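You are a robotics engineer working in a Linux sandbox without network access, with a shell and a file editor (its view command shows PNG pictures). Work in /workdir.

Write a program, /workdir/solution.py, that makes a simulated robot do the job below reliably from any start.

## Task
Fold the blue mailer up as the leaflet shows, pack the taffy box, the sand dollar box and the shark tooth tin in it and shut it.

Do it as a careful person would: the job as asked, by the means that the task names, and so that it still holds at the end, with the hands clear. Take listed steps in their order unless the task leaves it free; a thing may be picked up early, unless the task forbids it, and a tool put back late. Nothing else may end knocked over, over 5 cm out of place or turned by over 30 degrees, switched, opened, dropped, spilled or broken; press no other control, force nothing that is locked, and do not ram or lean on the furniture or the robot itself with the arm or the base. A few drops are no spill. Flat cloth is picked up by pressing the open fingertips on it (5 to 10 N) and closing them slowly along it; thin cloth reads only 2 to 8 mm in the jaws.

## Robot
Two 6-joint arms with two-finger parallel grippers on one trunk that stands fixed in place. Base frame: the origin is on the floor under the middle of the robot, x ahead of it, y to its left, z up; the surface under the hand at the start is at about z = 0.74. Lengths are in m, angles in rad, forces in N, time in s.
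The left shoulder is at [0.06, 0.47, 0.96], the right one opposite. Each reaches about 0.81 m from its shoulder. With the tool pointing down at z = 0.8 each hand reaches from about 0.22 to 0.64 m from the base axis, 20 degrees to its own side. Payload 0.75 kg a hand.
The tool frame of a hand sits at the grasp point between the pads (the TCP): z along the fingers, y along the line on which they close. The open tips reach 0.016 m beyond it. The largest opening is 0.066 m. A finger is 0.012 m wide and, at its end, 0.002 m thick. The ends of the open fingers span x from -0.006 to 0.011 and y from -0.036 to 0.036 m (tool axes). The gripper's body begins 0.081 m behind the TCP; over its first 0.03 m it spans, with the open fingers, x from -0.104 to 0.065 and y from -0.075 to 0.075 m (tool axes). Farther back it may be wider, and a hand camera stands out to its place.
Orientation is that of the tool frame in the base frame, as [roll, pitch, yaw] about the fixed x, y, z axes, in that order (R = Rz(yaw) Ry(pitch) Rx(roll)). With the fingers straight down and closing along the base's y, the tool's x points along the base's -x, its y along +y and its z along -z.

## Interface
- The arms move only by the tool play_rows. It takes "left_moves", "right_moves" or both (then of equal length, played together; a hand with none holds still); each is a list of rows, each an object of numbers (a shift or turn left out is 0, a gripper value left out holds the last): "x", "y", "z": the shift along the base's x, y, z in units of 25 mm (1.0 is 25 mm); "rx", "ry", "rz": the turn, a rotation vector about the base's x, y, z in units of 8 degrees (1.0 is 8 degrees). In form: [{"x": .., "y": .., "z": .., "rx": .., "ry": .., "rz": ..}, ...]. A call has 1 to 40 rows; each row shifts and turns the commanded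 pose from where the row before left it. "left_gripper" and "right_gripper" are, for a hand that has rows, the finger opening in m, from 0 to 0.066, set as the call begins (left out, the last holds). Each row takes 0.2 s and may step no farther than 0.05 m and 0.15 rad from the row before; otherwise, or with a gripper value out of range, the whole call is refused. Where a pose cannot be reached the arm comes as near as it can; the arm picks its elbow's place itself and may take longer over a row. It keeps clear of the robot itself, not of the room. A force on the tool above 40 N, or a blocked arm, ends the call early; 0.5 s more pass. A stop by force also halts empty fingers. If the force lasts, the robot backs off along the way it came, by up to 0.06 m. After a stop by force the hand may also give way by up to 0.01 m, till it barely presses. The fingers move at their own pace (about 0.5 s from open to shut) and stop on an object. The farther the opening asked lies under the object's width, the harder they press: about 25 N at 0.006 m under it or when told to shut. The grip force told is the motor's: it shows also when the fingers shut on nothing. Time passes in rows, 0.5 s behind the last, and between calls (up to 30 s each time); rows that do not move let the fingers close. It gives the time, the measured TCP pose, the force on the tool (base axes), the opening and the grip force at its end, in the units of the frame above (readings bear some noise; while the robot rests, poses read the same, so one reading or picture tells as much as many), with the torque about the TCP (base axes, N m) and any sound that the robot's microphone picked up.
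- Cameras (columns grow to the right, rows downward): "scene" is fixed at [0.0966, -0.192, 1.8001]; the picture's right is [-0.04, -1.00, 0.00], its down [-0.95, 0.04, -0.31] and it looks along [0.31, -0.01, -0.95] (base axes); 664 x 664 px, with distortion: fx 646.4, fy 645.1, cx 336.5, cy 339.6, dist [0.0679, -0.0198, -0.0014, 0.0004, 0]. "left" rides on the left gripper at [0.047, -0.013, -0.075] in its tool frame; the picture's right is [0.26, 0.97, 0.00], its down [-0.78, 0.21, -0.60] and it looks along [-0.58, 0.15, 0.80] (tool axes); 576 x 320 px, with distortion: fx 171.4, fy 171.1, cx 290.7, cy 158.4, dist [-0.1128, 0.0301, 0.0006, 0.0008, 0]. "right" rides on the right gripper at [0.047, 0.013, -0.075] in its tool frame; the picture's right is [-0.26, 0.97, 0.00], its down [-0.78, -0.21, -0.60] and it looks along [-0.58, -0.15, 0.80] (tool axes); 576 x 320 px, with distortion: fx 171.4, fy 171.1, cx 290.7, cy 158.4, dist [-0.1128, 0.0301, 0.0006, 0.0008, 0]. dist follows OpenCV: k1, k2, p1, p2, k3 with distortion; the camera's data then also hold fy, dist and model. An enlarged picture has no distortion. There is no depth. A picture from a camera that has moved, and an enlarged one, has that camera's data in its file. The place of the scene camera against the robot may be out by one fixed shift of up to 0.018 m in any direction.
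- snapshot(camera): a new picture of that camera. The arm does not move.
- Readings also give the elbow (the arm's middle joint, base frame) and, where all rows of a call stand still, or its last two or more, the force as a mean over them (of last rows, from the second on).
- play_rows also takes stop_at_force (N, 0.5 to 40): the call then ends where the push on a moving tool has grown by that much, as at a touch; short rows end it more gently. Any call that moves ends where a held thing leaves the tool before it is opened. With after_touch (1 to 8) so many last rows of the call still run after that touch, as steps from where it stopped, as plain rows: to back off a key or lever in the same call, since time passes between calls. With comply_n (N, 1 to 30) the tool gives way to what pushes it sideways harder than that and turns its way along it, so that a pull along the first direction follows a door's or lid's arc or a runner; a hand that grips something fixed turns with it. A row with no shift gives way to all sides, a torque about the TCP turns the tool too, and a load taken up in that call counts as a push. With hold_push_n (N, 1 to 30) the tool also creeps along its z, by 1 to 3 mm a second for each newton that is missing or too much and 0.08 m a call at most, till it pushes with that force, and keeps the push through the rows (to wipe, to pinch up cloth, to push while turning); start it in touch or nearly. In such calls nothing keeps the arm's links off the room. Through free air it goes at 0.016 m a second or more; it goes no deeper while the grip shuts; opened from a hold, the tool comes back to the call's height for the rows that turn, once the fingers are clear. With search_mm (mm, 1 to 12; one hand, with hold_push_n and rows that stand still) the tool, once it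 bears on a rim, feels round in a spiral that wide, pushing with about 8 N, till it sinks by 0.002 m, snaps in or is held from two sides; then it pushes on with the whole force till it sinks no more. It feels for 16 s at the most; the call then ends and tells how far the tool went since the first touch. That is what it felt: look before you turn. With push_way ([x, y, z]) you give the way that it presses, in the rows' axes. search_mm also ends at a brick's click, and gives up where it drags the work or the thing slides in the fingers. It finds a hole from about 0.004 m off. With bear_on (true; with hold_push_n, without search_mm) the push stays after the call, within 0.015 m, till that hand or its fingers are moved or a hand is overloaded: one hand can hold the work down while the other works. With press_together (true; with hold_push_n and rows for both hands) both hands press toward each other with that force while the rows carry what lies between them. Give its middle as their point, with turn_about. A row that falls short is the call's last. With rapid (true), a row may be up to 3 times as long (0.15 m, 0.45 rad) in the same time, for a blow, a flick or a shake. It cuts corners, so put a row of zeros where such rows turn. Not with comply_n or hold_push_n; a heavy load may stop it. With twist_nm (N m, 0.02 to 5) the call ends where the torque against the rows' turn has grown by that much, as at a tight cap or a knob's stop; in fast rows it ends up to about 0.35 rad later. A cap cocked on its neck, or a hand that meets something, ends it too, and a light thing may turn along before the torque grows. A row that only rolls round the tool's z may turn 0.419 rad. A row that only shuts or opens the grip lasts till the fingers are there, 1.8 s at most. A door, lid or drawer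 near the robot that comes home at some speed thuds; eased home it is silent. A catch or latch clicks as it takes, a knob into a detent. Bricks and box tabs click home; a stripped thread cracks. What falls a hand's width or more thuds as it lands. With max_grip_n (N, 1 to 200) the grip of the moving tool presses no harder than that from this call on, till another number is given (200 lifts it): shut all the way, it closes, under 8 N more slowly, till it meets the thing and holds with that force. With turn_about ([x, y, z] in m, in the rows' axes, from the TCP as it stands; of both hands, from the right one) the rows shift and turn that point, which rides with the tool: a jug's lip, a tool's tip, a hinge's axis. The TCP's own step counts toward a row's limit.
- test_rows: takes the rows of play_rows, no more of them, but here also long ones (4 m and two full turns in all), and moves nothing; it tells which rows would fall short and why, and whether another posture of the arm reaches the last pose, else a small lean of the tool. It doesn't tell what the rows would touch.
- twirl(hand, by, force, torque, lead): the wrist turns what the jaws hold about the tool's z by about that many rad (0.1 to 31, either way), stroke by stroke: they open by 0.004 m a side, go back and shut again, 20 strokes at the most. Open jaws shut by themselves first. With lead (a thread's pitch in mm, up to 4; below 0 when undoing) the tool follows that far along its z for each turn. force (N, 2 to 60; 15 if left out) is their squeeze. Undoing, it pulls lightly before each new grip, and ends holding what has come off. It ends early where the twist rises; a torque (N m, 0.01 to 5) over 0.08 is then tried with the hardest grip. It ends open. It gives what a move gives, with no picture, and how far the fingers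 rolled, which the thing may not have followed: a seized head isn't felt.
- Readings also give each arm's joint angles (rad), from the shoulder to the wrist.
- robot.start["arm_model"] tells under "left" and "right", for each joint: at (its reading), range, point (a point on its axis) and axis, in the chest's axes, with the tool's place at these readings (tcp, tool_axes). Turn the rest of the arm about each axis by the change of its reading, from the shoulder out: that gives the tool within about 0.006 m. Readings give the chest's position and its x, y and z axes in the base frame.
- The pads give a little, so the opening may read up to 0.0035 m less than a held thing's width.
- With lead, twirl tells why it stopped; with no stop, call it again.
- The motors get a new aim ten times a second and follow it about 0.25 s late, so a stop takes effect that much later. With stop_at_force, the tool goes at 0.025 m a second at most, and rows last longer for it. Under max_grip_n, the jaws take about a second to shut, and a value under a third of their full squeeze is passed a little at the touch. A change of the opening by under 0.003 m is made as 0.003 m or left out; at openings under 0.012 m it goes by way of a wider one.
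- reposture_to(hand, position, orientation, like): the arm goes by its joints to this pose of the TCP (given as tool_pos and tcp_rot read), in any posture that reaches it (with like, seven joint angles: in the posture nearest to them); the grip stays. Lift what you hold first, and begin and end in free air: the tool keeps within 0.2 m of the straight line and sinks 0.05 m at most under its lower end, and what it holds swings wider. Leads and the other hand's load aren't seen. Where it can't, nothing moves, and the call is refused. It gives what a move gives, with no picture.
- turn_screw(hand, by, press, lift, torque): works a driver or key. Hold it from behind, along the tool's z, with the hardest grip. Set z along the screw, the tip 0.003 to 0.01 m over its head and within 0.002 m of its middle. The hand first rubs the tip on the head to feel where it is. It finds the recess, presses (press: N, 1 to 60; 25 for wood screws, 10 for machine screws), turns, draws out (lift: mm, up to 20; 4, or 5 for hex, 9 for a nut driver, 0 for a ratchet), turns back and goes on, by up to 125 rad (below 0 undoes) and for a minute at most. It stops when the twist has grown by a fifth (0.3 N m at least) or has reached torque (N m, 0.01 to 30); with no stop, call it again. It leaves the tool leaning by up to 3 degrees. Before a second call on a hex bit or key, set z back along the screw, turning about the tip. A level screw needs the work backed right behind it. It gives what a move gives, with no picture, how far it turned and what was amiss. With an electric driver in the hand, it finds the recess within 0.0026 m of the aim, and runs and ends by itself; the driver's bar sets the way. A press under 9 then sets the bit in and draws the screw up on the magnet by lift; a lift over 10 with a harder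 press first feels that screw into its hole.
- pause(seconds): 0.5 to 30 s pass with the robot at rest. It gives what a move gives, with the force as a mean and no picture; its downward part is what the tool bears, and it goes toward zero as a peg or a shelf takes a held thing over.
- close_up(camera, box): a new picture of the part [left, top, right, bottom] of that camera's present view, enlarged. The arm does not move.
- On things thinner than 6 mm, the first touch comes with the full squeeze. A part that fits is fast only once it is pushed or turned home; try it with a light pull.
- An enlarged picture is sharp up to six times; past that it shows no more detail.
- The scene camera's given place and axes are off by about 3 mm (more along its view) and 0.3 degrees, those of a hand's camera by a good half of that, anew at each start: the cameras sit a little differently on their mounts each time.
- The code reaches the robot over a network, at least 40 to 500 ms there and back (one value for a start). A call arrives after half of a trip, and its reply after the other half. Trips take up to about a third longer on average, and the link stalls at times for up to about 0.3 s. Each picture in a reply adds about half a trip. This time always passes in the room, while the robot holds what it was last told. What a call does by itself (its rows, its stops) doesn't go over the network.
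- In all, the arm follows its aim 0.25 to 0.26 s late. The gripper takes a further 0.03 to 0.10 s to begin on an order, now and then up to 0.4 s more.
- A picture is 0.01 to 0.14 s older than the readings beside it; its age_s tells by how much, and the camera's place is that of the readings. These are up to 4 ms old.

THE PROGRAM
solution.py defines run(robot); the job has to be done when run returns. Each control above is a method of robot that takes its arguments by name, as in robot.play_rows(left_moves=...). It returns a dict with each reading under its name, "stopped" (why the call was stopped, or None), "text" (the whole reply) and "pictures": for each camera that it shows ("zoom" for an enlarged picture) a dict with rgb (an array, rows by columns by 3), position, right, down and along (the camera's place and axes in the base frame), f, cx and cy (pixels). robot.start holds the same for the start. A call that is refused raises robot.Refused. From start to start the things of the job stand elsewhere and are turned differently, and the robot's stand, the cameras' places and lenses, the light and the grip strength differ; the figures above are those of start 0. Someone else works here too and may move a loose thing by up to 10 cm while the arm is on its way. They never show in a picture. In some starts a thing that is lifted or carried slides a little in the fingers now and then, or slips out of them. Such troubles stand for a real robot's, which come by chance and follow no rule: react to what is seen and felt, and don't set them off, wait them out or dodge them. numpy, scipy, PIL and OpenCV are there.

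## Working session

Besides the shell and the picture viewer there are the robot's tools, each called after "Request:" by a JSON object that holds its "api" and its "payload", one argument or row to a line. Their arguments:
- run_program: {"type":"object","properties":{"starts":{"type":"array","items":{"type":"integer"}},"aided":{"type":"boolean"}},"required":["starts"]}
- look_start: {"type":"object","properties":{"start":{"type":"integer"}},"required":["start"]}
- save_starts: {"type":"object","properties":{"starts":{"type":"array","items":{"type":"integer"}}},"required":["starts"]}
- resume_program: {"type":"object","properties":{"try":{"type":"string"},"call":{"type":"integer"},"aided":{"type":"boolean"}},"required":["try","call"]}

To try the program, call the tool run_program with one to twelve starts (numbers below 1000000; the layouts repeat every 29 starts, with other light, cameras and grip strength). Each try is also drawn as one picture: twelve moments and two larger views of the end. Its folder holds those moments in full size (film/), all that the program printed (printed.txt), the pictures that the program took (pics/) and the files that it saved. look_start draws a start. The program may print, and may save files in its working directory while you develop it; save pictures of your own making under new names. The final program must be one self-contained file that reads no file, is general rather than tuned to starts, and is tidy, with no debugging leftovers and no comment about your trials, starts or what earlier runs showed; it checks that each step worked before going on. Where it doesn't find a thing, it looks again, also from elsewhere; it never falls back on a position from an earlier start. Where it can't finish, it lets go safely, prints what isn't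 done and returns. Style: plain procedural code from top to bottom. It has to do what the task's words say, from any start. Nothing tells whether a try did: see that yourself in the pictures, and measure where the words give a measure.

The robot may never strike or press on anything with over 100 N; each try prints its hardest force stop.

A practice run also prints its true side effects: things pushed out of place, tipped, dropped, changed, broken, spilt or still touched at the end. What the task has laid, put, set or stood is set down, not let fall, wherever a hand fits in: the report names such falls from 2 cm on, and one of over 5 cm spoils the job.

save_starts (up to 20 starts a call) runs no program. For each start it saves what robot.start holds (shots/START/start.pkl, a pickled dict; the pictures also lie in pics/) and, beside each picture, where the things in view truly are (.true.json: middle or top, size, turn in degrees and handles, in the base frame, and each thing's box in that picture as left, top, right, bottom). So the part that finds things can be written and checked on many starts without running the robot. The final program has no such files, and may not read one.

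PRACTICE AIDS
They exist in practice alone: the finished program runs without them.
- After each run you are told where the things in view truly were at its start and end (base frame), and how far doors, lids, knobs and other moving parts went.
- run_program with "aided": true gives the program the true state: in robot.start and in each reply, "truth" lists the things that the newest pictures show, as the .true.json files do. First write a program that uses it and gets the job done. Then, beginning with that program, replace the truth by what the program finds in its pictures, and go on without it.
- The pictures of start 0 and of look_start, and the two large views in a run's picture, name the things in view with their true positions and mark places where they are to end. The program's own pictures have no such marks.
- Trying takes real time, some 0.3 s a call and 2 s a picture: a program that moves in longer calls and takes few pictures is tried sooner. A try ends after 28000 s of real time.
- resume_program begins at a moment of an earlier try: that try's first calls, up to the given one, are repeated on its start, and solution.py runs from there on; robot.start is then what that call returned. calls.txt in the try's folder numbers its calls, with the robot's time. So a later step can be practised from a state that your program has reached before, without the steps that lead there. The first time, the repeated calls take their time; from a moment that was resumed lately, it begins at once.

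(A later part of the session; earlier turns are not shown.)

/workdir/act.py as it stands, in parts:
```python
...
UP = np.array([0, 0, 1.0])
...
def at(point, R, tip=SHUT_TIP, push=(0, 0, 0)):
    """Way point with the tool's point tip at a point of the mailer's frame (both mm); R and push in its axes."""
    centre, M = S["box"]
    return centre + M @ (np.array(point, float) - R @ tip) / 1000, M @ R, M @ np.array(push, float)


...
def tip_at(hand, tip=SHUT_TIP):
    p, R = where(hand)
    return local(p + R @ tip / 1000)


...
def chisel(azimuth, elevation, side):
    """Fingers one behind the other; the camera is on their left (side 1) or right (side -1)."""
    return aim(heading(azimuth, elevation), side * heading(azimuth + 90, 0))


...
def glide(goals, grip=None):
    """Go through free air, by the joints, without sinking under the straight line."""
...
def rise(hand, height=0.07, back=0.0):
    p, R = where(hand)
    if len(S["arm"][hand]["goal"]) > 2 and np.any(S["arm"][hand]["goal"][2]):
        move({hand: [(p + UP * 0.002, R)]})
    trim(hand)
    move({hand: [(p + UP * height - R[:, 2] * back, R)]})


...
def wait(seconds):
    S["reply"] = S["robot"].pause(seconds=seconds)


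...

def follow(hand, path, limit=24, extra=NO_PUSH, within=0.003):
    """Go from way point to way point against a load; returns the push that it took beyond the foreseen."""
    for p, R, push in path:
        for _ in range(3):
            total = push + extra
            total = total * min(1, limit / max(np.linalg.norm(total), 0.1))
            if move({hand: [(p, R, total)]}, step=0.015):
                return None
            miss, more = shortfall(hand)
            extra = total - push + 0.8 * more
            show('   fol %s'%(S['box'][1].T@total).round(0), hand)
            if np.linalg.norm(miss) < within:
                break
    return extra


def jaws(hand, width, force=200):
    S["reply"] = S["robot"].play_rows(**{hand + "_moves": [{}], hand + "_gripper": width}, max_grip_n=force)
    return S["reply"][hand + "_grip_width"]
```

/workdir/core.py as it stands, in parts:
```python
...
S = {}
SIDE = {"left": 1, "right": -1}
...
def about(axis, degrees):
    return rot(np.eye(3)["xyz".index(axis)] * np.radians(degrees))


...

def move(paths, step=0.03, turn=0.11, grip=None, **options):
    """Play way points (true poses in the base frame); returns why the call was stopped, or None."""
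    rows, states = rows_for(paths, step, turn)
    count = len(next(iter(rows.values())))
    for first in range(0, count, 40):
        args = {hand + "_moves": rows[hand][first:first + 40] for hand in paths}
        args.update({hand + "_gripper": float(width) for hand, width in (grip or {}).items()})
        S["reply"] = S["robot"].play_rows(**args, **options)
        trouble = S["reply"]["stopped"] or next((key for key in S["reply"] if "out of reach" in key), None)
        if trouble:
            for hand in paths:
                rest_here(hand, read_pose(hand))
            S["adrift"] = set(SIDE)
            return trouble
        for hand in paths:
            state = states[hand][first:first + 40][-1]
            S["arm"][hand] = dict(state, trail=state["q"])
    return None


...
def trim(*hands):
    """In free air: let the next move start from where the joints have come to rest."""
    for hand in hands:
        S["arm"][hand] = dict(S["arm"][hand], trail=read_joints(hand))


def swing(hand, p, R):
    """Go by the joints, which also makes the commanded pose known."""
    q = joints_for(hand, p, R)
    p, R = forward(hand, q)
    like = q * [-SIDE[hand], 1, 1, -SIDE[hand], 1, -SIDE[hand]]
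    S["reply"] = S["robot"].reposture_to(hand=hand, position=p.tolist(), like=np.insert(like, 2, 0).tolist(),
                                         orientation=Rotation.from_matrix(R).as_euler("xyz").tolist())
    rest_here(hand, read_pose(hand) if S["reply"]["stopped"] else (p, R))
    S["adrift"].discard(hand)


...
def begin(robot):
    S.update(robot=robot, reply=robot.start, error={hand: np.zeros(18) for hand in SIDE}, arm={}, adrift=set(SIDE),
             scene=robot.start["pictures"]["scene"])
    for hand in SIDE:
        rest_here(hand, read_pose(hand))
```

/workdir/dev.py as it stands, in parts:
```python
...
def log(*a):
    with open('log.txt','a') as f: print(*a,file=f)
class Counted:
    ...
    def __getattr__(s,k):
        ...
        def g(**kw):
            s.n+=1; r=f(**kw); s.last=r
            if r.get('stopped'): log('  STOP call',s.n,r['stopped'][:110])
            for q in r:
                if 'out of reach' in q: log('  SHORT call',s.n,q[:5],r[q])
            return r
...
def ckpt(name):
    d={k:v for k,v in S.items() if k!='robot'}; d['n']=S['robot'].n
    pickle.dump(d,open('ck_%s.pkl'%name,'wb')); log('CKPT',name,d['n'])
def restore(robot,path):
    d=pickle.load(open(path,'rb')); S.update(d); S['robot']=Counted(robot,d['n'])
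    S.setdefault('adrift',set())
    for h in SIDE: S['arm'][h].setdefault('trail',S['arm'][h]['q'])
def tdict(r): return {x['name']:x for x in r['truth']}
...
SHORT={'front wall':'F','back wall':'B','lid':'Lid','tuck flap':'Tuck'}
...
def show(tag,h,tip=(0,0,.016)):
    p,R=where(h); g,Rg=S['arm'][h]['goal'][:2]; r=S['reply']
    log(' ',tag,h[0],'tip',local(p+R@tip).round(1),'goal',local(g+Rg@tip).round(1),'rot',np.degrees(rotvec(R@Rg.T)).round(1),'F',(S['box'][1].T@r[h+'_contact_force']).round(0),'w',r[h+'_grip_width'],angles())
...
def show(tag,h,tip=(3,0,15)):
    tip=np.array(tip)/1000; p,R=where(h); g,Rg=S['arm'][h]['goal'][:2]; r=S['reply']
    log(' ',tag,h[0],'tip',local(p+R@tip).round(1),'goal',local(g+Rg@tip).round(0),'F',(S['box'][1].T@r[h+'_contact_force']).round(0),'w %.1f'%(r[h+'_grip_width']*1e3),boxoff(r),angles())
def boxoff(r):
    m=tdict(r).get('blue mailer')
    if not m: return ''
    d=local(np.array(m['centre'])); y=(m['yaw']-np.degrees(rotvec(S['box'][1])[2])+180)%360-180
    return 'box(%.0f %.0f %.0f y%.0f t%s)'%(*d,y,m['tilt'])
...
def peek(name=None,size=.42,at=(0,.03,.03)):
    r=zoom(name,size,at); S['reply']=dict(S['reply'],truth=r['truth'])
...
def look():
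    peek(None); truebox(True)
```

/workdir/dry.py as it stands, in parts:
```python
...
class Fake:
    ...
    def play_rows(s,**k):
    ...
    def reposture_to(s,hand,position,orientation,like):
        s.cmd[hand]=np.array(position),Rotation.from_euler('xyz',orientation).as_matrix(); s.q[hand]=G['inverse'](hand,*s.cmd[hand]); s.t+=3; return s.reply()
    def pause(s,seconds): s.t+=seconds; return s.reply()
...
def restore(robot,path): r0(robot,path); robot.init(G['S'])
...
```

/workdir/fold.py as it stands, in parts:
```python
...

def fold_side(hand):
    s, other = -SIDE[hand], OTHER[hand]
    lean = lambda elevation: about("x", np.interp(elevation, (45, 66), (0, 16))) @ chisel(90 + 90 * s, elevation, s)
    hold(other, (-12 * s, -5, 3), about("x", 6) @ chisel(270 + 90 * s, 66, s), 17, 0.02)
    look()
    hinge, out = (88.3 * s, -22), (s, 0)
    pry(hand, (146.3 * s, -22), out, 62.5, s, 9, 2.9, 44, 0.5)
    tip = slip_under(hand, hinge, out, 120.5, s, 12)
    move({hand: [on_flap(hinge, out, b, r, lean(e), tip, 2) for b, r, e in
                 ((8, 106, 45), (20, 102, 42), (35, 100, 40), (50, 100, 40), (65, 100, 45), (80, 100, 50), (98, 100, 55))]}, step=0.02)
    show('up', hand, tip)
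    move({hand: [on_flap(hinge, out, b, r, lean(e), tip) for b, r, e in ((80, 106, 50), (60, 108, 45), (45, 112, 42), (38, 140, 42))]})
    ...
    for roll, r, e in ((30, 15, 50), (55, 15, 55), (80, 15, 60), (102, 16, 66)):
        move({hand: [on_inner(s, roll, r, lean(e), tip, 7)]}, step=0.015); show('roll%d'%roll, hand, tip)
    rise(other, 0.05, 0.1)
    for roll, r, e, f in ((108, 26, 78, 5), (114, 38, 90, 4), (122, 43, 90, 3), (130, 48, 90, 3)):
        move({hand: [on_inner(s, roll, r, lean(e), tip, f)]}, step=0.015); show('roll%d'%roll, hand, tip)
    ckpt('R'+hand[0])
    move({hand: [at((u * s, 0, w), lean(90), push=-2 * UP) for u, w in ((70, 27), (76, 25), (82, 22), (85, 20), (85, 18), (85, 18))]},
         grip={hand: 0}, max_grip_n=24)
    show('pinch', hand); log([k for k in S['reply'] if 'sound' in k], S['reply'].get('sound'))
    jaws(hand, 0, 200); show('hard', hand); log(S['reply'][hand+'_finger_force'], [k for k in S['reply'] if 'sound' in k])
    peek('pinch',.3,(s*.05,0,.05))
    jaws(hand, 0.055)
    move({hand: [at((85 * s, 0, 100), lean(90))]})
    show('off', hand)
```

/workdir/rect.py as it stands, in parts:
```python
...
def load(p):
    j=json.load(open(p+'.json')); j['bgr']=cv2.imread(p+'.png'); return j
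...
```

```bash
cd /workdir; python3 - <<'E'
import pickle
d=pickle.load(open('runs/043_start219/ck_S1.pkl','rb'))
for t in d['reply']['truth']: print(t)
print(d['reply']['text'][:1500])
E
cat runs/043_start219/printed.txt | tail
```

```text
{'name': 'blue mailer', 'centre': [0.377, 0.002, 0.741], 'size': [0.176, 0.103, 0.003], 'yaw': -90.0, 'tilt': 0, 'foot_top_z': [0.74, 0.743]}
{'name': 'taffy box', 'centre': [0.42, 0.422, 0.748], 'size': [0.11, 0.045, 0.016], 'yaw': 90.0, 'tilt': 0, 'foot_top_z': [0.74, 0.756]}
{'name': 'blue mailer inside', 'top': [0.381, 0.002, 0.743], 'size': [0.132, 0.076], 'yaw': -90.0}
{'name': 'sand dollar box', 'centre': [0.343, -0.431, 0.748], 'size': [0.052, 0.052, 0.016], 'yaw': -180.0, 'tilt': 0, 'foot_top_z': [0.74, 0.756]}
{'name': 'shark tooth tin', 'centre': [0.462, -0.433, 0.748], 'size': [0.053, 0.053, 0.016], 'yaw': 75.0, 'tilt': 0, 'foot_top_z': [0.74, 0.756]}
{'name': 'blue mailer right wall top', 'centre': [0.378, -0.083, 0.801], 'moves': 'turns', 'axis': [-1.0, -0.01, 0.0], 'pivot': [0.378, -0.087, 0.8], 'now': 70.0, 'shut_open': [90.0, 0.0]}
{'name': 'blue mailer right inner wall', 'centre': [0.378, -0.079, 0.774], 'handles': [[0.378, -0.079, 0.753]], 'moves': 'turns', 'axis': [-1.0, -0.01, 0.0], 'pivot': [0.378, -0.08, 0.802], 'now': 108.4, 'shut_open': [90.0, 0.0]}
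{'name': 'blue mailer right lid wing', 'centre': [0.457, -0.096, 0.844], 'handles': [[0.461, -0.116, 0.854]], 'moves': 'turns', 'axis': [-0.45, 0.0, -0.89], 'pivot': [0.456, -0.075, 0.842], 'now': 1.4, 'shut_open': [90.0, 0.0]}
{'name': 'blue mailer right outer wall', 'centre': [0.378, -0.086, 0.771], 'moves': 'turns', 'axis': [-1.0, -0.01, 0.0], 'pivot': [0.378, -0.086, 0.741], 'now': 89.8, 'shut_open': [90.0, 0.0]}
{'name': 'blue mailer right front ear', 'centre': [0.348, -0.083, 0.77], 'handles': [[0.365, -0.083, 0.766]], 'moves': 'turns', 'axis': [-0.02, 0.0, 1.0], 'pivot': [0.326, -0.083, 0.771], 'now': 89.5, 'shut_open': [90.0, 0.0]}
{'name': 'blue mailer right back ear', 'centre': [0.409, -0.083, 0.771], 'handles': [[0.392, -0.083, 0.769]], 'moves': 'turns', 'axis': [-0.09, 0.0, -1.0], 'pivot': [0.432, -0.083, 0.771], 'now': 89.5, 'shut_open': [90.0, 0.0]}
{'name': 'blue mailer left lid wing', 'centre': [0.456, 0.101, 0.844], 'handles': [[0.46, 0.12, 0.853]], 'moves': 'turns', 'axis': [0.45, 0.0, 0.89], 'pivot': [0.455, 0.079, 0.842], 'now': 0.0, 'shut_open': [90.0, 0.0]}
{'name': 'blue mailer lid', 'centre': [0.456, 0.002, 0.844], 'moves': 'turns', 'axis': [0.01, -1.0, 0.0], 'pivot': [0.434, 0.002, 0.799], 'now': -21.5, 'shut_open': [90.0, 0.0]}
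{'name': 'blue mailer front wall', 'centre': [0.325, 0.002, 0.77], 'moves': 'turns', 'axis': [-0.01, 1.0, 0.0], 'pivot': [0.326, 0.002, 0.741], 'now': 88.8, 'shut_open': [90.0, 0.0]}
{'name': 'blue mailer left front ear', 'centre': [0.347, 0.087, 0.77], 'handles': [[0.364, 0.087, 0.766]], 'moves': 'turns', 'axis': [0.02, 0.0, -1.0], 'pivot': [0.325, 0.086, 0.771], 'now': 89.5, 'shut_open': [90.0, 0.0]}
{'name': 'blue mailer back wall', 'centre': [0.431, 0.002, 0.771], 'moves': 'turns', 'axis': [0.01, -1.0, 0.0], 'pivot': [0.429, 0.002, 0.741], 'now': 84.9, 'shut_open': [90.0, 0.0]}
clock: 448.6
left_tool_pos: [0.3544, 0.0565, 0.8997]
left_tcp_rot: [2.726, -0.169, -0.044]
left_contact_force: [6.4, -6.5, -2.8]
left_wrist_torque: [-0.17, -0.12, 0.04]
left_grip_width: 0.0
left_finger_force: 23.9
left_joint angles: [0.892, 0.358, 0.0, 1.702, 0.244, 0.675, -2.491]
left_elbow: [0.161, 0.345, 1.2199]
right_tool_pos: [0.3708, -0.0756, 0.857]
right_tcp_rot: [3.089, 0.312, 3.089]
right_contact_force: [1.0, -0.1, -6.7]
right_wrist_torque: [0.22, -0.21, 0.11]
right_grip_width: 0.0554
right_finger_force: 0.2
right_joint angles: [1.0, 0.51, 0.0, 1.569, -0.316, 0.883, 1.223]
right_elbow: [0.167, -0.3031, 1.1931]
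right joints allow a turn about the tool's z of: [1.745, -4.189]
chest position: [-0.0001, 0.0, 0.9599]
chest axes: [[1.0, 0.0, 0.0], [0.0, 1.0, 0.0], [0.0, 0.0, 1.0]]
```

View /workdir/runs/043_start219/z05_side.png

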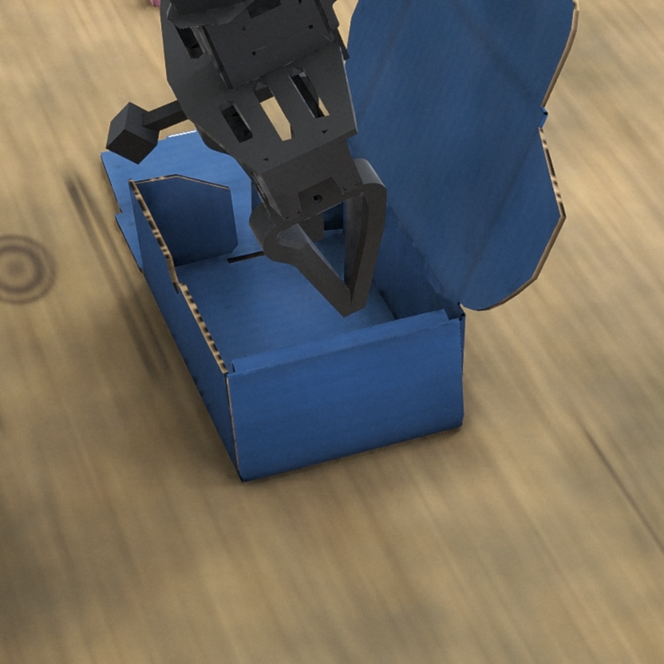

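```bash
cd /workdir; python3 - <<'E'
s=open('dev.py').read()
s=s.replace("""            for q in r:
""","""            for line in r.get('text','').split('\\n'):
                if any(w in line.lower() for w in ('sound','click','heard','thud','microph')): log('  TEXT',s.n,line[:140])
            for q in r:
""")
open('dev.py','w').write(s)
E
cat > e18.py <<'E'
def run(robot):
    restore(robot,'/workdir/runs/043_start219/ck_Rr.pkl'); S['reply']=robot.start
    hand='right'; s=1
    lean = lambda elevation: about("x", np.interp(elevation, (45, 66), (0, 16))) @ chisel(90 + 90 * s, elevation, s)
    move({hand: [at((u * s, 0, w), lean(90), push=-2 * UP) for u, w in ((70, 27), (76, 25), (82, 22), (85, 20), (85, 18), (85, 18))]},
         grip={hand: 0}, max_grip_n=24)
    show('pinch', hand)
    jaws(hand, 0, 200); show('hard', hand)
    jaws(hand, 0.055); show('open',hand)
    move({hand: [at((85 * s, 0, 100), lean(90))]})
    R=about('x',16)@chisel(180,90,s)
    move({hand: [at((84 * s, 0, 75), R)]},grip={hand:0}); trim(hand)
    for f in (3,8,14):
        move({hand:[at((84*s,0,62),R,push=-f*UP)]},step=.005); show('press%d'%f,hand)
    rise(hand,.08); show('off',hand); peek('side',.3,(.05,0,.05)); ckpt('S1')
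    S['dryA']=dict(F=88,B=85,Lid=-22,rO=90,rT=90,rI=90)
    fold_side('left'); peek('side',.3,(-.05,0,.05)); ckpt('S2')
E
./mk core.py dev.py see.py geo.py act.py items.py fold.py e18.py; python3 dry.py
```

```text
11 ['hold:532', 'glide:514'] {'gap': (5, 'rail/dummy')}
dry: calls 38 time 66
```

```bash
cd /workdir; python3 - <<'E'
s=open('fold.py').read()
s=s.replace("""def fold_side(hand):""","""def fold_side(hand, height):""").replace("chisel(270 + 90 * s, 66, s), 17, 0.02)","chisel(270 + 90 * s, 66, s), 17, height)")
s=s.replace("""    show('pinch', hand); log([k for k in S['reply'] if 'sound' in k], S['reply'].get('sound'))
    jaws(hand, 0, 200); show('hard', hand); log(S['reply'][hand+'_finger_force'], [k for k in S['reply'] if 'sound' in k])
    peek('pinch',.3,(s*.05,0,.05))
""","""    show('pinch', hand)
    jaws(hand, 0, 200); show('hard', hand)
""")
open('fold.py','w').write(s)
s=open('e18.py').read()
s=s.replace("    fold_side('left');","    glide({'left':at((-200,-22,90),chisel(0,80,-1))})\n    fold_side('left',.08);")
open('e18.py','w').write(s)
E
./mk core.py dev.py see.py geo.py act.py items.py fold.py e18.py; python3 dry.py
```

```text
dry: calls 39 time 67
```

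Request:
{"api": "resume_program", "payload": {
  "try": "043_start219",
  "call": 240,
  "aided": true
}}

```text
start 219: the program ran to its end; ended at 511 s after 43 calls; force stops 0; side effects: none; picture: runs/044_start219/film.png
truly, at the start (base frame, m): blue mailer middle [0.371, -0.011, 0.741], turned -85.0 degrees; taffy box middle [0.487, 0.23, 0.748], turned 107.0 degrees; blue mailer inside top [0.375, -0.011, 0.743], turned -85.0 degrees; sand dollar box middle [0.391, -0.309, 0.748], turned -140.0 degrees; shark tooth tin middle [0.523, -0.211, 0.748], turned 101.0 degrees; blue mailer left wall top middle [0.359, 0.138, 0.741], turned to -0.0 degrees (shut 90.0, open 0.0); blue mailer left outer wall middle [0.362, 0.106, 0.741], turned to -0.0 degrees (shut 90.0, open 0.0); blue mailer left back ear middle [0.441, 0.103, 0.741], turned to 0.0 degrees (shut 90.0, open 0.0); blue mailer left inner wall middle [0.356, 0.17, 0.741], turned to -0.0 degrees (shut 90.0, open 0.0); blue mailer left front ear middle [0.284, 0.089, 0.741], turned to -0.0 degrees (shut 90.0, open 0.0); blue mailer left lid wing middle [0.522, 0.1, 0.741], turned to 0.0 degrees (shut 90.0, open 0.0); blue mailer back wall middle [0.452, -0.004, 0.741], turned to -0.0 degrees (shut 90.0, open 0.0); blue mailer front wall middle [0.292, -0.018, 0.741], turned to 0.0 degrees (shut 90.0, open 0.0); blue mailer lid middle [0.53, 0.002, 0.741], turned to -0.0 degrees (shut 90.0, open 0.0); blue mailer right front ear middle [0.302, -0.125, 0.741], turned to -0.0 degrees (shut 90.0, open 0.0); blue mailer right wall top middle [0.384, -0.16, 0.741], turned to -0.0 degrees (shut 90.0, open 0.0)
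truly, at the end (base frame, m): blue mailer middle [0.377, 0.0, 0.741], turned -92.0 degrees; taffy box middle [0.42, 0.422, 0.748], turned 90.0 degrees; blue mailer inside top [0.381, 0.0, 0.743], turned -92.0 degrees; sand dollar box middle [0.343, -0.431, 0.748], turned -180.0 degrees; shark tooth tin middle [0.462, -0.433, 0.748], turned 75.0 degrees; blue mailer left inner wall middle [0.381, 0.096, 0.801], turned to 56.9 degrees (shut 90.0, open 0.0); blue mailer left wall top middle [0.383, 0.124, 0.79], turned to 56.1 degrees (shut 90.0, open 0.0); blue mailer left lid wing middle [0.462, 0.095, 0.844], turned to 0.0 degrees (shut 90.0, open 0.0); blue mailer left front ear middle [0.351, 0.087, 0.77], turned to 89.2 degrees (shut 90.0, open 0.0); blue mailer left back ear middle [0.413, 0.086, 0.771], turned to 83.7 degrees (shut 90.0, open 0.0); blue mailer left outer wall middle [0.382, 0.107, 0.764], turned to 50.7 degrees (shut 90.0, open 0.0); blue mailer right inner wall middle [0.373, -0.095, 0.8], turned to 63.5 degrees (shut 90.0, open 0.0); blue mailer right lid wing middle [0.453, -0.101, 0.844], turned to 1.4 degrees (shut 90.0, open 0.0); blue mailer right wall top middle [0.372, -0.124, 0.79], turned to 52.1 degrees (shut 90.0, open 0.0); blue mailer lid middle [0.457, -0.003, 0.843], turned to -22.2 degrees (shut 90.0, open 0.0); blue mailer right front ear middle [0.344, -0.084, 0.77], turned to 87.9 degrees (shut 90.0, open 0.0)
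truly, parts that move: blue mailer left wall top turns from 90 (shut) to 0 (open) degrees: -0 at the start, -0 to 96.8 on the way, 56.1 at the end; blue mailer left outer wall turns from 90 (shut) to 0 (open) degrees: -0 at the start, -0 to 90.4 on the way, 50.7 at the end; blue mailer left back ear turns from 90 (shut) to 0 (open) degrees: 0 at the start, -38.6 to 150.2 on the way, 83.7 at the end; blue mailer left inner wall turns from 90 (shut) to 0 (open) degrees: -0 at the start, -0 to 110.5 on the way, 56.9 at the end; blue mailer left front ear turns from 90 (shut) to 0 (open) degrees: -0 at the start, -19 to 159.7 on the way, 89.2 at the end; blue mailer left lid wing turns from 90 (shut) to 0 (open) degrees: 0 at the start, 0 to 0 on the way, 0 at the end; blue mailer back wall turns from 90 (shut) to 0 (open) degrees: -0 at the start, -0 to 149.5 on the way, 85.4 at the end; blue mailer front wall turns from 90 (shut) to 0 (open) degrees: 0 at the start, 0 to 92.7 on the way, 88.7 at the end
```

```bash
cd /workdir; ./V 2 500
```

```text
  pinch r tip [83.8 -1.9 20.5] goal [85.  0. 18.] F [-4.  3.  6.] w 12.5 box(2 -1 1 y0 t0) B=85 F=89 Lid=-22 lFE=90 rBE=90 rFE=90 rI=105 rO=90 rT=70 rW=1.4
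  hard r tip [84.  -1.1 20.2] goal [85.  0. 18.] F [ 1. -3.  8.] w 8.2 box(0 -1 2 y0 t0) B=85 F=89 Lid=-22 lFE=90 rBE=90 rFE=90 rI=109 rO=90 rT=71 rW=1.4
  open r tip [86.3 -1.8 16.9] goal [85.  0. 18.] F [ 2. -2.  3.] w 55.4 box(0 -1 1 y0 t0) B=85 F=89 Lid=-22 lFE=90 rBE=90 rFE=90 rI=108 rO=90 rT=70 rW=1.4
  press3 r tip [84.8 -1.  63.1] goal [84.  0. 62.] F [-2. -0. 14.] w 0.0 box(-1 0 1 y0 t0) B=85 F=89 Lid=-22 lFE=90 rBE=90 rFE=90 rI=109 rO=90 rT=69 rW=1.4
  press8 r tip [84.8 -1.1 63. ] goal [84.  0. 62.] F [-4.  2. 19.] w 0.0 box(-1 0 1 y0 t0) B=85 F=89 Lid=-22 lFE=90 rBE=90 rFE=90 rI=109 rO=90 rT=69 rW=1.4
  press14 r tip [85.  -1.2 62.9] goal [84.  0. 62.] F [-4.  4. 25.] w 0.0 box(-1 0 1 y0 t0) B=85 F=89 Lid=-22 lFE=90 rBE=90 rFE=90 rI=108 rO=90 rT=70 rW=1.4
  off r tip [ 86.   -2.  139.9] goal [ 85.  -1. 143.] F [ 0.  0. -7.] w 0.0 box(-1 0 1 y0 t0) F=89 Lid=-22 lBE=83 lFE=90 rBE=90 rFE=90 rI=108 rO=90 rT=70 rW=1.4
side box d(-1 0 1) yaw 0 tilt 0 F=89 Lid=-22 lBE=83 lFE=90 rBE=90 rFE=90 rI=108 rO=90 rT=70 rW=1
CKPT S1 251
None box d(-1 0 1) yaw 0 tilt 0 B=85 F=89 lBE=83 lFE=90 rBE=90 rFE=90 rI=108 rO=90 rT=70
  pried l tip [-188.8  -21.7   45.5] goal [-192.  -22.   43.] F [-7. -1. -4.] w 65.9 box(0 0 1 y-0 t0) B=85 F=89 lFE=90 lI=34 lT=16 rBE=90 rFE=90 rI=108 rO=90 rT=70
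  let go l tip [-222.4  -22.3   27. ] goal [-223.  -22.   25.] F [2. 1. 4.] w 65.9 box(0 0 1 y-0 t0) B=85 F=89 lFE=90 lI=14 lT=1.7 rBE=90 rFE=90 rI=108 rO=90 rT=70
  under l tip [-194.2  -23.2    5. ] goal [-197.  -22.    4.] F [-3. -4.  4.] w 36.0 box(0 0 1 y-0 t0) B=85 F=89 lFE=90 lI=14 lT=1.7 rBE=90 rFE=90 rI=108 rO=90 rT=70
  up l tip [-75.2 -24.5 101.9] goal [-76. -22. 101.] F [-8. -6.  3.] w 36.0 box(0 0 1 y-0 t0) B=85 F=89 lFE=90 lI=25 lO=84 lT=10 rBE=90 rFE=90 rI=108 rO=90 rT=70
  o85 l tip [-95.4  -1.5  83.4] goal [-97.   0.  81.] F [-7. -7.  3.] w 47.8 box(0 0 1 y-0 t0) B=85 F=89 lBE=88 lFE=90 lI=16 lO=81 lT=4.9 rFE=90 rI=108 rO=90 rT=70
CKPT Ol 268
  roll30 l tip [-76.8  -5.7  79.4] goal [-79.  -0.  79.] F [-10.  -7.   4.] w 47.8 box(0 0 1 y-0 t0) B=85 F=89 lBE=90 lFE=90 lI=25 lO=90 lT=13 rFE=90 rI=108 rO=90 rT=70
  roll55 l tip [-69.3  -5.5  71.5] goal [-72.   0.  74.] F [-4. -3.  2.] w 48.3 box(0 0 1 y-0 t0) B=85 F=89 lBE=90 lFE=90 lI=35 lO=90 lT=36 rFE=90 rI=108 rO=90 rT=70
  roll80 l tip [-67.2  -6.   62. ] goal [-67.  -0.  65.] F [-6. -5.  6.] w 48.3 box(0 0 1 y-0 t0) B=85 F=89 lBE=89 lFE=90 lI=32 lO=89 lT=70 rFE=90 rI=108 rO=90 rT=70
  roll102 l tip [-69.   -4.8  53. ] goal [-65.   0.  58.] F [-4. -4.  7.] w 48.3 box(0 0 1 y-0 t0) B=85 F=89 lBE=89 lFE=90 lI=32 lO=88 lT=95 rBE=90 rFE=90 rI=108 rO=90
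  roll108 l tip [-61.4  -3.6  48.6] goal [-56.  -0.  53.] F [-7. -6.  4.] w 48.2 box(0 0 1 y-0 t0) B=85 F=89 lBE=89 lFE=90 lI=31 lO=88 lT=96 rI=107 rT=70 rW=1.4
  roll114 l tip [-51.9  -1.3  41.9] goal [-46.  -0.  46.] F [-12.  -6.   4.] w 48.0 box(0 0 1 y-0 t0) B=85 F=89 Lid=-22 lBE=89 lFE=90 lI=31 lO=88 lT=96 rT=70 rW=1.4
  roll122 l tip [-49.   -0.2  36.2] goal [-44.   0.  38.] F [-8. -5.  4.] w 48.0 box(0 0 1 y-0 t0) B=85 F=89 Lid=-22 lBE=89 lFE=90 lI=36 lO=88 lT=96 rT=70 rW=1.4
  roll130 l tip [-47.9  -0.   28.6] goal [-43.   0.  30.] F [-8. -5.  4.] w 48.2 box(0 0 1 y-0 t0) B=85 F=89 Lid=-22 lBE=90 lFE=89 lI=41 lO=88 lT=97 rT=70 rW=1.4
CKPT Rl 278
  pinch l tip [-82.2  -2.7  22.7] goal [-85.  -0.  18.] F [ 2. -0. 11.] w 16.8 box(-3 -2 1 y-0 t0) B=86 F=89 lBE=90 lFE=90 lI=90 lO=90 lT=78 rI=64 rT=52 rW=1.4
  hard l tip [-83.   -1.7  23.2] goal [-85.  -0.  18.] F [4. 1. 9.] w 8.3 box(1 0 2 y-0 t0) B=86 F=89 lBE=90 lFE=90 lI=110 lO=90 lT=70 rI=64 rT=52 rW=1.4
  off l tip [-85.3  -2.  100.2] goal [-85.  -0. 100.] F [-1. -1. -8.] w 55.2 box(3 -1 1 y-2 t0) Lid=-22 lBE=84 lFE=89 lI=57 lO=51 lT=56 rFE=88 rI=64 rT=52 rW=1.4
side box d(3 -1 1) yaw -2 tilt 0 Lid=-22 lBE=84 lFE=89 lI=57 lO=51 lT=56 rFE=88 rI=64 rT=52 rW=1
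CKPT S2 283
```

```bash
cd /workdir; cat >> dev.py <<'E'
def fine(tag,h,n):
    T=tdict(S['reply']); A={SHORT[k[12:]]:t['now'] for k,t in T.items() if 'now' in t and k[12:] in SHORT}; r=S['reply']
    v=[A.get(n+k,np.nan) for k in ('O','T','I','FE','BE')]
    log(' ',tag,tip_at(h).round(1),'F',(S['box'][1].T@r[h+'_contact_force']).round(0),'w %.1f f %.0f'%(r[h+'_grip_width']*1e3,r[h+'_finger_force']),'O %.1f T %.1f I %.1f ears %.1f %.1f'%tuple(v),'sum %.1f'%sum(v[:3]),boxoff(r)); return v[1]
E
cat > e18.py <<'E'
def run(robot):
    restore(robot,'/workdir/runs/043_start219/ck_Rr.pkl'); S['reply']=robot.start
    hand='right'; s=1
    lean = lambda elevation: about("x", np.interp(elevation, (45, 66), (0, 16))) @ chisel(90 + 90 * s, elevation, s)
    R=lean(90)
    move({hand: [at((u * s, 0, w), R, push=-2 * UP) for u, w in ((70, 27), (76, 25), (82, 22), (85, 20), (85, 18), (85, 18))]},
         grip={hand: 0}, max_grip_n=24)
    fine('pinch', hand,'r')
    jaws(hand,.026); fine('open',hand,'r')
    move({hand:[at((84*s,0,7),R)]},step=.005); fine('low',hand,'r')
    for f in (10,16,22,200,20,14,8,4):
        jaws(hand,0,f); wait(.5); fine('grip%d'%f,hand,'r')
    jaws(hand,.022); T=fine('open',hand,'r')
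    if T<78:
        move({hand:[at((84*s,0,16),R)]},step=.005)
        jaws(hand,0,200); fine('hard',hand,'r')
        move({hand:[at((84*s,0,14),R,push=-k*UP) for k in (8,16)]},step=.005); fine('push',hand,'r')
        for f in (24,18,12,8):
            jaws(hand,0,f); wait(.5); fine('grip%d'%f,hand,'r')
        move({hand:[at((84*s,0,10),R)]})
        jaws(hand,.022); T=fine('open',hand,'r')
    log(S['reply']['text'])
E
./mk core.py dev.py see.py geo.py act.py items.py fold.py e18.py
```

```text
(no output)
```

Request:
{"api": "resume_program", "payload": {
  "try": "043_start219",
  "call": 240,
  "aided": true
}}

```text
start 219: the program ran to its end; ended at 480 s after 33 calls; force stops 0; side effects: none; picture: runs/045_start219/film.png
truly, at the start (base frame, m): blue mailer middle [0.371, -0.011, 0.741], turned -85.0 degrees; taffy box middle [0.487, 0.23, 0.748], turned 107.0 degrees; blue mailer inside top [0.375, -0.011, 0.743], turned -85.0 degrees; sand dollar box middle [0.391, -0.309, 0.748], turned -140.0 degrees; shark tooth tin middle [0.523, -0.211, 0.748], turned 101.0 degrees; blue mailer left wall top middle [0.359, 0.138, 0.741], turned to -0.0 degrees (shut 90.0, open 0.0); blue mailer left outer wall middle [0.362, 0.106, 0.741], turned to -0.0 degrees (shut 90.0, open 0.0); blue mailer left back ear middle [0.441, 0.103, 0.741], turned to 0.0 degrees (shut 90.0, open 0.0); blue mailer left inner wall middle [0.356, 0.17, 0.741], turned to -0.0 degrees (shut 90.0, open 0.0); blue mailer left front ear middle [0.284, 0.089, 0.741], turned to -0.0 degrees (shut 90.0, open 0.0); blue mailer left lid wing middle [0.522, 0.1, 0.741], turned to 0.0 degrees (shut 90.0, open 0.0); blue mailer back wall middle [0.452, -0.004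, 0.741], turned to -0.0 degrees (shut 90.0, open 0.0); blue mailer front wall middle [0.292, -0.018, 0.741], turned to 0.0 degrees (shut 90.0, open 0.0); blue mailer lid middle [0.53, 0.002, 0.741], turned to -0.0 degrees (shut 90.0, open 0.0); blue mailer right front ear middle [0.302, -0.125, 0.741], turned to -0.0 degrees (shut 90.0, open 0.0); blue mailer right wall top middle [0.384, -0.16, 0.741], turned to -0.0 degrees (shut 90.0, open 0.0)
truly, at the end (base frame, m): blue mailer middle [0.377, 0.001, 0.741], turned -90.0 degrees; taffy box middle [0.42, 0.422, 0.748], turned 90.0 degrees; blue mailer inside top [0.381, 0.001, 0.743], turned -90.0 degrees; sand dollar box middle [0.343, -0.431, 0.748], turned -180.0 degrees; shark tooth tin middle [0.462, -0.433, 0.748], turned 75.0 degrees; blue mailer right outer wall middle [0.377, -0.087, 0.771], turned to 89.5 degrees (shut 90.0, open 0.0); blue mailer right inner wall middle [0.377, -0.08, 0.772], turned to 95.8 degrees (shut 90.0, open 0.0); blue mailer right front ear middle [0.347, -0.084, 0.77], turned to 89.4 degrees (shut 90.0, open 0.0); blue mailer right back ear middle [0.407, -0.084, 0.77], turned to 89.4 degrees (shut 90.0, open 0.0); blue mailer right wall top middle [0.377, -0.084, 0.8], turned to 83.5 degrees (shut 90.0, open 0.0); blue mailer front wall middle [0.325, 0.001, 0.77], turned to 88.8 degrees (shut 90.0, open 0.0); blue mailer back wall middle [0.429, 0.001, 0.771], turned to 88.6 degrees (shut 90.0, open 0.0); blue mailer right lid wing middle [0.45, -0.097, 0.846], turned to 1.4 degrees (shut 90.0, open 0.0); blue mailer left lid wing middle [0.45, 0.099, 0.846], turned to 0.0 degrees (shut 90.0, open 0.0); blue mailer lid middle [0.45, 0.001, 0.845], turned to -22.2 degrees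 (shut 90.0, open 0.0); blue mailer left front ear middle [0.347, 0.086, 0.77], turned to 89.4 degrees (shut 90.0, open 0.0)
truly, parts that move: blue mailer left wall top turns from 90 (shut) to 0 (open) degrees: -0 at the start, -0 to -0 on the way, -0 at the end; blue mailer left outer wall turns from 90 (shut) to 0 (open) degrees: -0 at the start, -0 to -0 on the way, -0 at the end; blue mailer left back ear turns from 90 (shut) to 0 (open) degrees: 0 at the start, 0 to 83.5 on the way, 83.2 at the end; blue mailer left inner wall turns from 90 (shut) to 0 (open) degrees: -0 at the start, -0 to -0 on the way, -0 at the end; blue mailer left front ear turns from 90 (shut) to 0 (open) degrees: -0 at the start, -0 to 89.7 on the way, 89.4 at the end; blue mailer left lid wing turns from 90 (shut) to 0 (open) degrees: 0 at the start, 0 to 0 on the way, 0 at the end; blue mailer back wall turns from 90 (shut) to 0 (open) degrees: -0 at the start, -0 to 88.6 on the way, 88.6 at the end; blue mailer front wall turns from 90 (shut) to 0 (open) degrees: 0 at the start, 0 to 89 on the way, 88.8 at the end
```

```bash
cd /workdir; ./V 2 500 | cut -c1-200 | head -50
```

```text
  pinch [83.7 -1.1 20.2] F [ 1. -1. 11.] w 12.5 f 15 O 90.3 T 69.6 I 104.7 ears 89.8 89.9 sum 264.6 box(2 -1 1 y1 t0)
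  open [85.6 -1.5 18.2] F [-3.  0.  4.] w 26.4 f 0 O 89.8 T 69.9 I 108.7 ears 89.5 89.5 sum 268.4 box(0 -1 1 y1 t0)
  low [84.3  0.1  6.4] F [ 6. -4.  4.] w 26.4 f 0 O 89.8 T 69.9 I 108.7 ears 89.5 89.5 sum 268.4 box(0 -1 1 y1 t0)
  grip10 [84.2  0.4  5.9] F [ 7. -5.  3.] w 8.3 f 21 O 89.9 T 70.9 I 109.3 ears 89.5 89.5 sum 270.1 box(0 -1 2 y0 t0)
  grip16 [84.   0.5  5.9] F [ 6. -4.  3.] w 8.3 f 21 O 89.9 T 70.9 I 109.3 ears 89.5 89.5 sum 270.1 box(0 -1 2 y0 t0)
  grip22 [83.8  0.8  6. ] F [ 5. -4.  3.] w 8.3 f 22 O 89.9 T 70.9 I 109.3 ears 89.5 89.5 sum 270.1 box(-1 -1 2 y0 t0)
  grip200 [83.7  0.9  6. ] F [ 5. -3.  2.] w 8.3 f 22 O 89.9 T 70.9 I 109.3 ears 89.5 89.5 sum 270.1 box(-1 0 2 y0 t0)
  grip20 [83.6  0.9  6. ] F [ 5. -2.  1.] w 8.3 f 21 O 89.9 T 70.9 I 109.2 ears 89.5 89.5 sum 270.0 box(-1 0 2 y0 t0)
  grip14 [83.5  1.   6. ] F [ 5. -2.  2.] w 8.3 f 22 O 89.9 T 70.9 I 109.2 ears 89.5 89.5 sum 270.0 box(-1 0 2 y0 t0)
  grip8 [83.4  1.   6. ] F [ 4. -2.  1.] w 8.3 f 22 O 89.9 T 70.9 I 109.2 ears 89.5 89.5 sum 270.0 box(-1 0 2 y0 t0)
  grip4 [83.4  1.1  5.9] F [ 3. -3.  4.] w 8.3 f 22 O 89.9 T 70.9 I 109.2 ears 89.5 89.5 sum 270.0 box(-1 0 1 y0 t0)
  open [83.7  1.6  6.2] F [ 2. -1.  2.] w 22.4 f 0 O 89.8 T 69.8 I 108.9 ears 89.5 89.5 sum 268.5 box(-1 0 1 y0 t0)
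  hard [84.3 -0.4 14.9] F [-0.  1. -1.] w 8.2 f 33 O 90.0 T 70.4 I 109.7 ears 89.5 89.5 sum 270.1 box(0 -1 2 y0 t0)
  push [84.3 -1.1 14.2] F [-4.  3. 22.] w 8.2 f 33 O 89.9 T 70.8 I 109.3 ears 89.5 89.5 sum 270.0 box(0 -1 2 y0 t0)
  grip24 [84.5 -1.4 13.9] F [-5.  3. 20.] w 8.3 f 21 O 89.8 T 74.0 I 106.2 ears 89.5 89.5 sum 270.0 box(0 -1 2 y0 t0)
  grip18 [84.7 -1.5 13.6] F [-8.  5. 18.] w 8.5 f 17 O 89.7 T 77.9 I 102.4 ears 89.5 89.4 sum 270.0 box(1 -2 2 y0 t0)
  TEXT 268 heard: click
  grip12 [85.1 -1.7 13.1] F [-3.  2. 19.] w 8.6 f 14 O 89.6 T 82.8 I 97.6 ears 89.4 89.4 sum 270.0 box(1 -2 2 y0 t0)
  grip8 [88.7 -5.9  4.2] F [-6.  4. 11.] w 9.0 f 8 O 90.0 T 84.2 I 96.3 ears 89.5 89.5 sum 270.5 box(4 -3 1 y0 t0)
  open [84.4 -0.7  8.8] F [-0.  0. -7.] w 22.1 f 0 O 89.5 T 83.5 I 95.8 ears 89.4 89.4 sum 268.8 box(1 -1 1 y0 t0)
clock: 480.2
left_tool_pos: [0.3542, 0.0575, 0.9025]
left_tcp_rot: [2.723, -0.171, -0.044]
left_contact_force: [0.9, -1.8, -1.9]
left_mean force: [1.14, -1.38, -1.38]
left_wrist_torque: [-0.08, -0.02, 0.02]
left_grip_width: 0.0
left_finger_force: 24.2
left_joint angles: [0.892, 0.349, 0.0, 1.703, 0.244, 0.677, -2.489]
left_elbow: [0.16, 0.347, 1.2211]
right_tool_pos: [0.3702, -0.0715, 0.7676]
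right_tcp_rot: [3.087, 0.307, 3.089]
right_contact_force: [0.4, 0.3, -7.0]
right_mean force: [0.33, 0.46, -7.39]
right_wrist_torque: [0.25, -0.01, -0.02]
right_grip_width: 0.0221
right_finger_force: 0.0
right_joint angles: [1.002, 0.689, 0.0, 1.593, -0.377, 0.691, 1.318]
right_elbow: [0.1869, -0.271, 1.1539]
right joints allow a turn about the tool's z of: [1.745, -4.363]
chest position: [0.0001, -0.0001, 0.96]
chest axes: [[1.0, 0.0, 0.0], [0.0, 1.0, 0.0], [0.0, 0.0, 1.0]]
```

```bash
cd /workdir
python3 - <<'E'
s=open('core.py').read()
s=s.replace('''def move(paths, step''','''def order(control, **args):
    S["reply"] = getattr(S["robot"], control)(**args)
    S["heard"] += [line for line in S["reply"]["text"].splitlines() if line.startswith("heard")]
    return S["reply"]


def move(paths, step''')
s=s.replace('''S["reply"] = S["robot"].play_rows(**args, **options)''','''order("play_rows", **args, **options)''')
s=s.replace('''    S["reply"] = S["robot"].reposture_to(hand=hand, position=p.tolist(), like=np.insert(like, 2, 0).tolist(),
                                         orientation=Rotation.from_matrix(R).as_euler("xyz").tolist())''','''    order("reposture_to", hand=hand, position=p.tolist(), like=np.insert(like, 2, 0).tolist(),
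          orientation=Rotation.from_matrix(R).as_euler("xyz").tolist())''')
s=s.replace('''scene=robot.start["pictures"]["scene"])''','''scene=robot.start["pictures"]["scene"], heard=[])''')
open('core.py','w').write(s)
s=open('act.py').read()
s=s.replace('''S["reply"] = S["robot"].pause(seconds=seconds)''','''order("pause", seconds=seconds)''')
s=s.replace('''    S["reply"] = S["robot"].play_rows(**{hand + "_moves": [{}], hand + "_gripper": width}, max_grip_n=force)
    return S["reply"][hand + "_grip_width"]''','''    return order("play_rows", **{hand + "_moves": [{}], hand + "_gripper": width}, max_grip_n=force)[hand + "_grip_width"]''')
a=s.index('def follow('); b=s.index('def jaws(')
s=s[:a]+s[b:]
open('act.py','w').write(s)
s=open('dev.py').read()
s=s.replace("S.setdefault('adrift',set())","S.setdefault('adrift',set()); S.setdefault('heard',[])")
open('dev.py','w').write(s)
s=open('fold.py').read()
a=s.index("    show('pinch', hand)\n")
s=s[:a]+'''    show('pinch', hand)
    seat_tab(hand, lean(90))


def seat_tab(hand, R):
    """Squeeze the rolled wall, then draw the eased fingers down it till the tab clicks into its slot."""
    s = -SIDE[hand]
    S["heard"].clear()
    for _ in range(3):
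        jaws(hand, 0); fine('hard', hand, hand[0])
        move({hand: [at((85 * s, 0, 17), R, push=-k * UP) for k in (6, 12, 17)]}, step=0.005); fine('push', hand, hand[0])
        move({hand: [at((85 * s, 0, 16), R, push=-17 * UP)] * 8}, grip={hand: 0.0052}); fine('eased', hand, hand[0])
        move({hand: [at((85 * s, 0, 14), R)]})
        jaws(hand, 0.024); fine('open', hand, hand[0])
        if any("click" in line for line in S["heard"]):
            break
        move({hand: [at((85 * s, 0, 17), R)]})
    move({hand: [at((85 * s, 0, 100), R)]}, grip={hand: 0.04})
    show('off', hand)
'''
open('fold.py','w').write(s)
E
cat > e18.py <<'E'
def run(robot):
    restore(robot,'/workdir/runs/043_start219/ck_Rr.pkl'); S['reply']=robot.start
    hand='right'; s=1
    lean = lambda elevation: about("x", np.interp(elevation, (45, 66), (0, 16))) @ chisel(90 + 90 * s, elevation, s)
    R=lean(90)
    move({hand: [at((u * s, 0, w), R, push=-2 * UP) for u, w in ((70, 27), (76, 25), (82, 22), (85, 20), (85, 18), (85, 18))]},
         grip={hand: 0}, max_grip_n=24)
    seat_tab(hand,R); look(); ckpt('S1')
    glide({'left':at((-200,-22,90),chisel(0,80,-1))})
    fold_side('left',.08); peek('side',.3,(-.0,0,.05)); ckpt('S2')
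E
./mk core.py dev.py see.py geo.py act.py items.py fold.py e18.py
```

```text
(no output)
```

Request:
{"api": "resume_program", "payload": {
  "try": "043_start219",
  "call": 240,
  "aided": true
}}

```text
start 219: the program ran to its end; ended at 513 s after 43 calls; force stops 0; side effects: none; picture: runs/046_start219/film.png
truly, at the start (base frame, m): blue mailer middle [0.371, -0.011, 0.741], turned -85.0 degrees; taffy box middle [0.487, 0.23, 0.748], turned 107.0 degrees; blue mailer inside top [0.375, -0.011, 0.743], turned -85.0 degrees; sand dollar box middle [0.391, -0.309, 0.748], turned -140.0 degrees; shark tooth tin middle [0.523, -0.211, 0.748], turned 101.0 degrees; blue mailer left wall top middle [0.359, 0.138, 0.741], turned to -0.0 degrees (shut 90.0, open 0.0); blue mailer left outer wall middle [0.362, 0.106, 0.741], turned to -0.0 degrees (shut 90.0, open 0.0); blue mailer left back ear middle [0.441, 0.103, 0.741], turned to 0.0 degrees (shut 90.0, open 0.0); blue mailer left inner wall middle [0.356, 0.17, 0.741], turned to -0.0 degrees (shut 90.0, open 0.0); blue mailer left front ear middle [0.284, 0.089, 0.741], turned to -0.0 degrees (shut 90.0, open 0.0); blue mailer left lid wing middle [0.522, 0.1, 0.741], turned to 0.0 degrees (shut 90.0, open 0.0); blue mailer back wall middle [0.452, -0.004, 0.741], turned to -0.0 degrees (shut 90.0, open 0.0); blue mailer front wall middle [0.292, -0.018, 0.741], turned to 0.0 degrees (shut 90.0, open 0.0); blue mailer lid middle [0.53, 0.002, 0.741], turned to -0.0 degrees (shut 90.0, open 0.0); blue mailer right front ear middle [0.302, -0.125, 0.741], turned to -0.0 degrees (shut 90.0, open 0.0); blue mailer right wall top middle [0.384, -0.16, 0.741], turned to -0.0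 degrees (shut 90.0, open 0.0)
truly, at the end (base frame, m): blue mailer middle [0.381, 0.002, 0.741], turned -90.0 degrees; taffy box middle [0.42, 0.422, 0.748], turned 90.0 degrees; blue mailer inside top [0.385, 0.002, 0.743], turned -90.0 degrees; sand dollar box middle [0.343, -0.431, 0.748], turned -180.0 degrees; shark tooth tin middle [0.462, -0.433, 0.748], turned 75.0 degrees; blue mailer left wall top middle [0.38, 0.087, 0.8], turned to 83.5 degrees (shut 90.0, open 0.0); blue mailer left lid wing middle [0.453, 0.101, 0.846], turned to 0.0 degrees (shut 90.0, open 0.0); blue mailer left inner wall middle [0.38, 0.084, 0.772], turned to 95.7 degrees (shut 90.0, open 0.0); blue mailer left outer wall middle [0.38, 0.091, 0.771], turned to 89.5 degrees (shut 90.0, open 0.0); blue mailer left front ear middle [0.351, 0.087, 0.769], turned to 89.4 degrees (shut 90.0, open 0.0); blue mailer left back ear middle [0.41, 0.088, 0.769], turned to 89.4 degrees (shut 90.0, open 0.0); blue mailer right wall top middle [0.382, -0.083, 0.8], turned to 80.9 degrees (shut 90.0, open 0.0); blue mailer right lid wing middle [0.454, -0.095, 0.846], turned to 1.4 degrees (shut 90.0, open 0.0); blue mailer lid middle [0.453, 0.003, 0.845], turned to -22.2 degrees (shut 90.0, open 0.0); blue mailer right inner wall middle [0.382, -0.079, 0.772], turned to 98.3 degrees (shut 90.0, open 0.0); blue mailer right front ear middle [0.352, -0.083, 0.769], turned to 89.4 degrees (shut 90.0, open 0.0)
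truly, parts that move: blue mailer left wall top turns from 90 (shut) to 0 (open) degrees: -0 at the start, -0 to 98.4 on the way, 83.5 at the end; blue mailer left outer wall turns from 90 (shut) to 0 (open) degrees: -0 at the start, -0 to 90.4 on the way, 89.5 at the end; blue mailer left back ear turns from 90 (shut) to 0 (open) degrees: 0 at the start, 0 to 90.1 on the way, 89.4 at the end; blue mailer left inner wall turns from 90 (shut) to 0 (open) degrees: -0 at the start, -0 to 109.1 on the way, 95.7 at the end; blue mailer left front ear turns from 90 (shut) to 0 (open) degrees: -0 at the start, -0 to 90.1 on the way, 89.4 at the end; blue mailer left lid wing turns from 90 (shut) to 0 (open) degrees: 0 at the start, 0 to 0 on the way, 0 at the end; blue mailer back wall turns from 90 (shut) to 0 (open) degrees: -0 at the start, -0 to 89 on the way, 89 at the end; blue mailer front wall turns from 90 (shut) to 0 (open) degrees: 0 at the start, 0 to 89.1 on the way, 89.1 at the end
```

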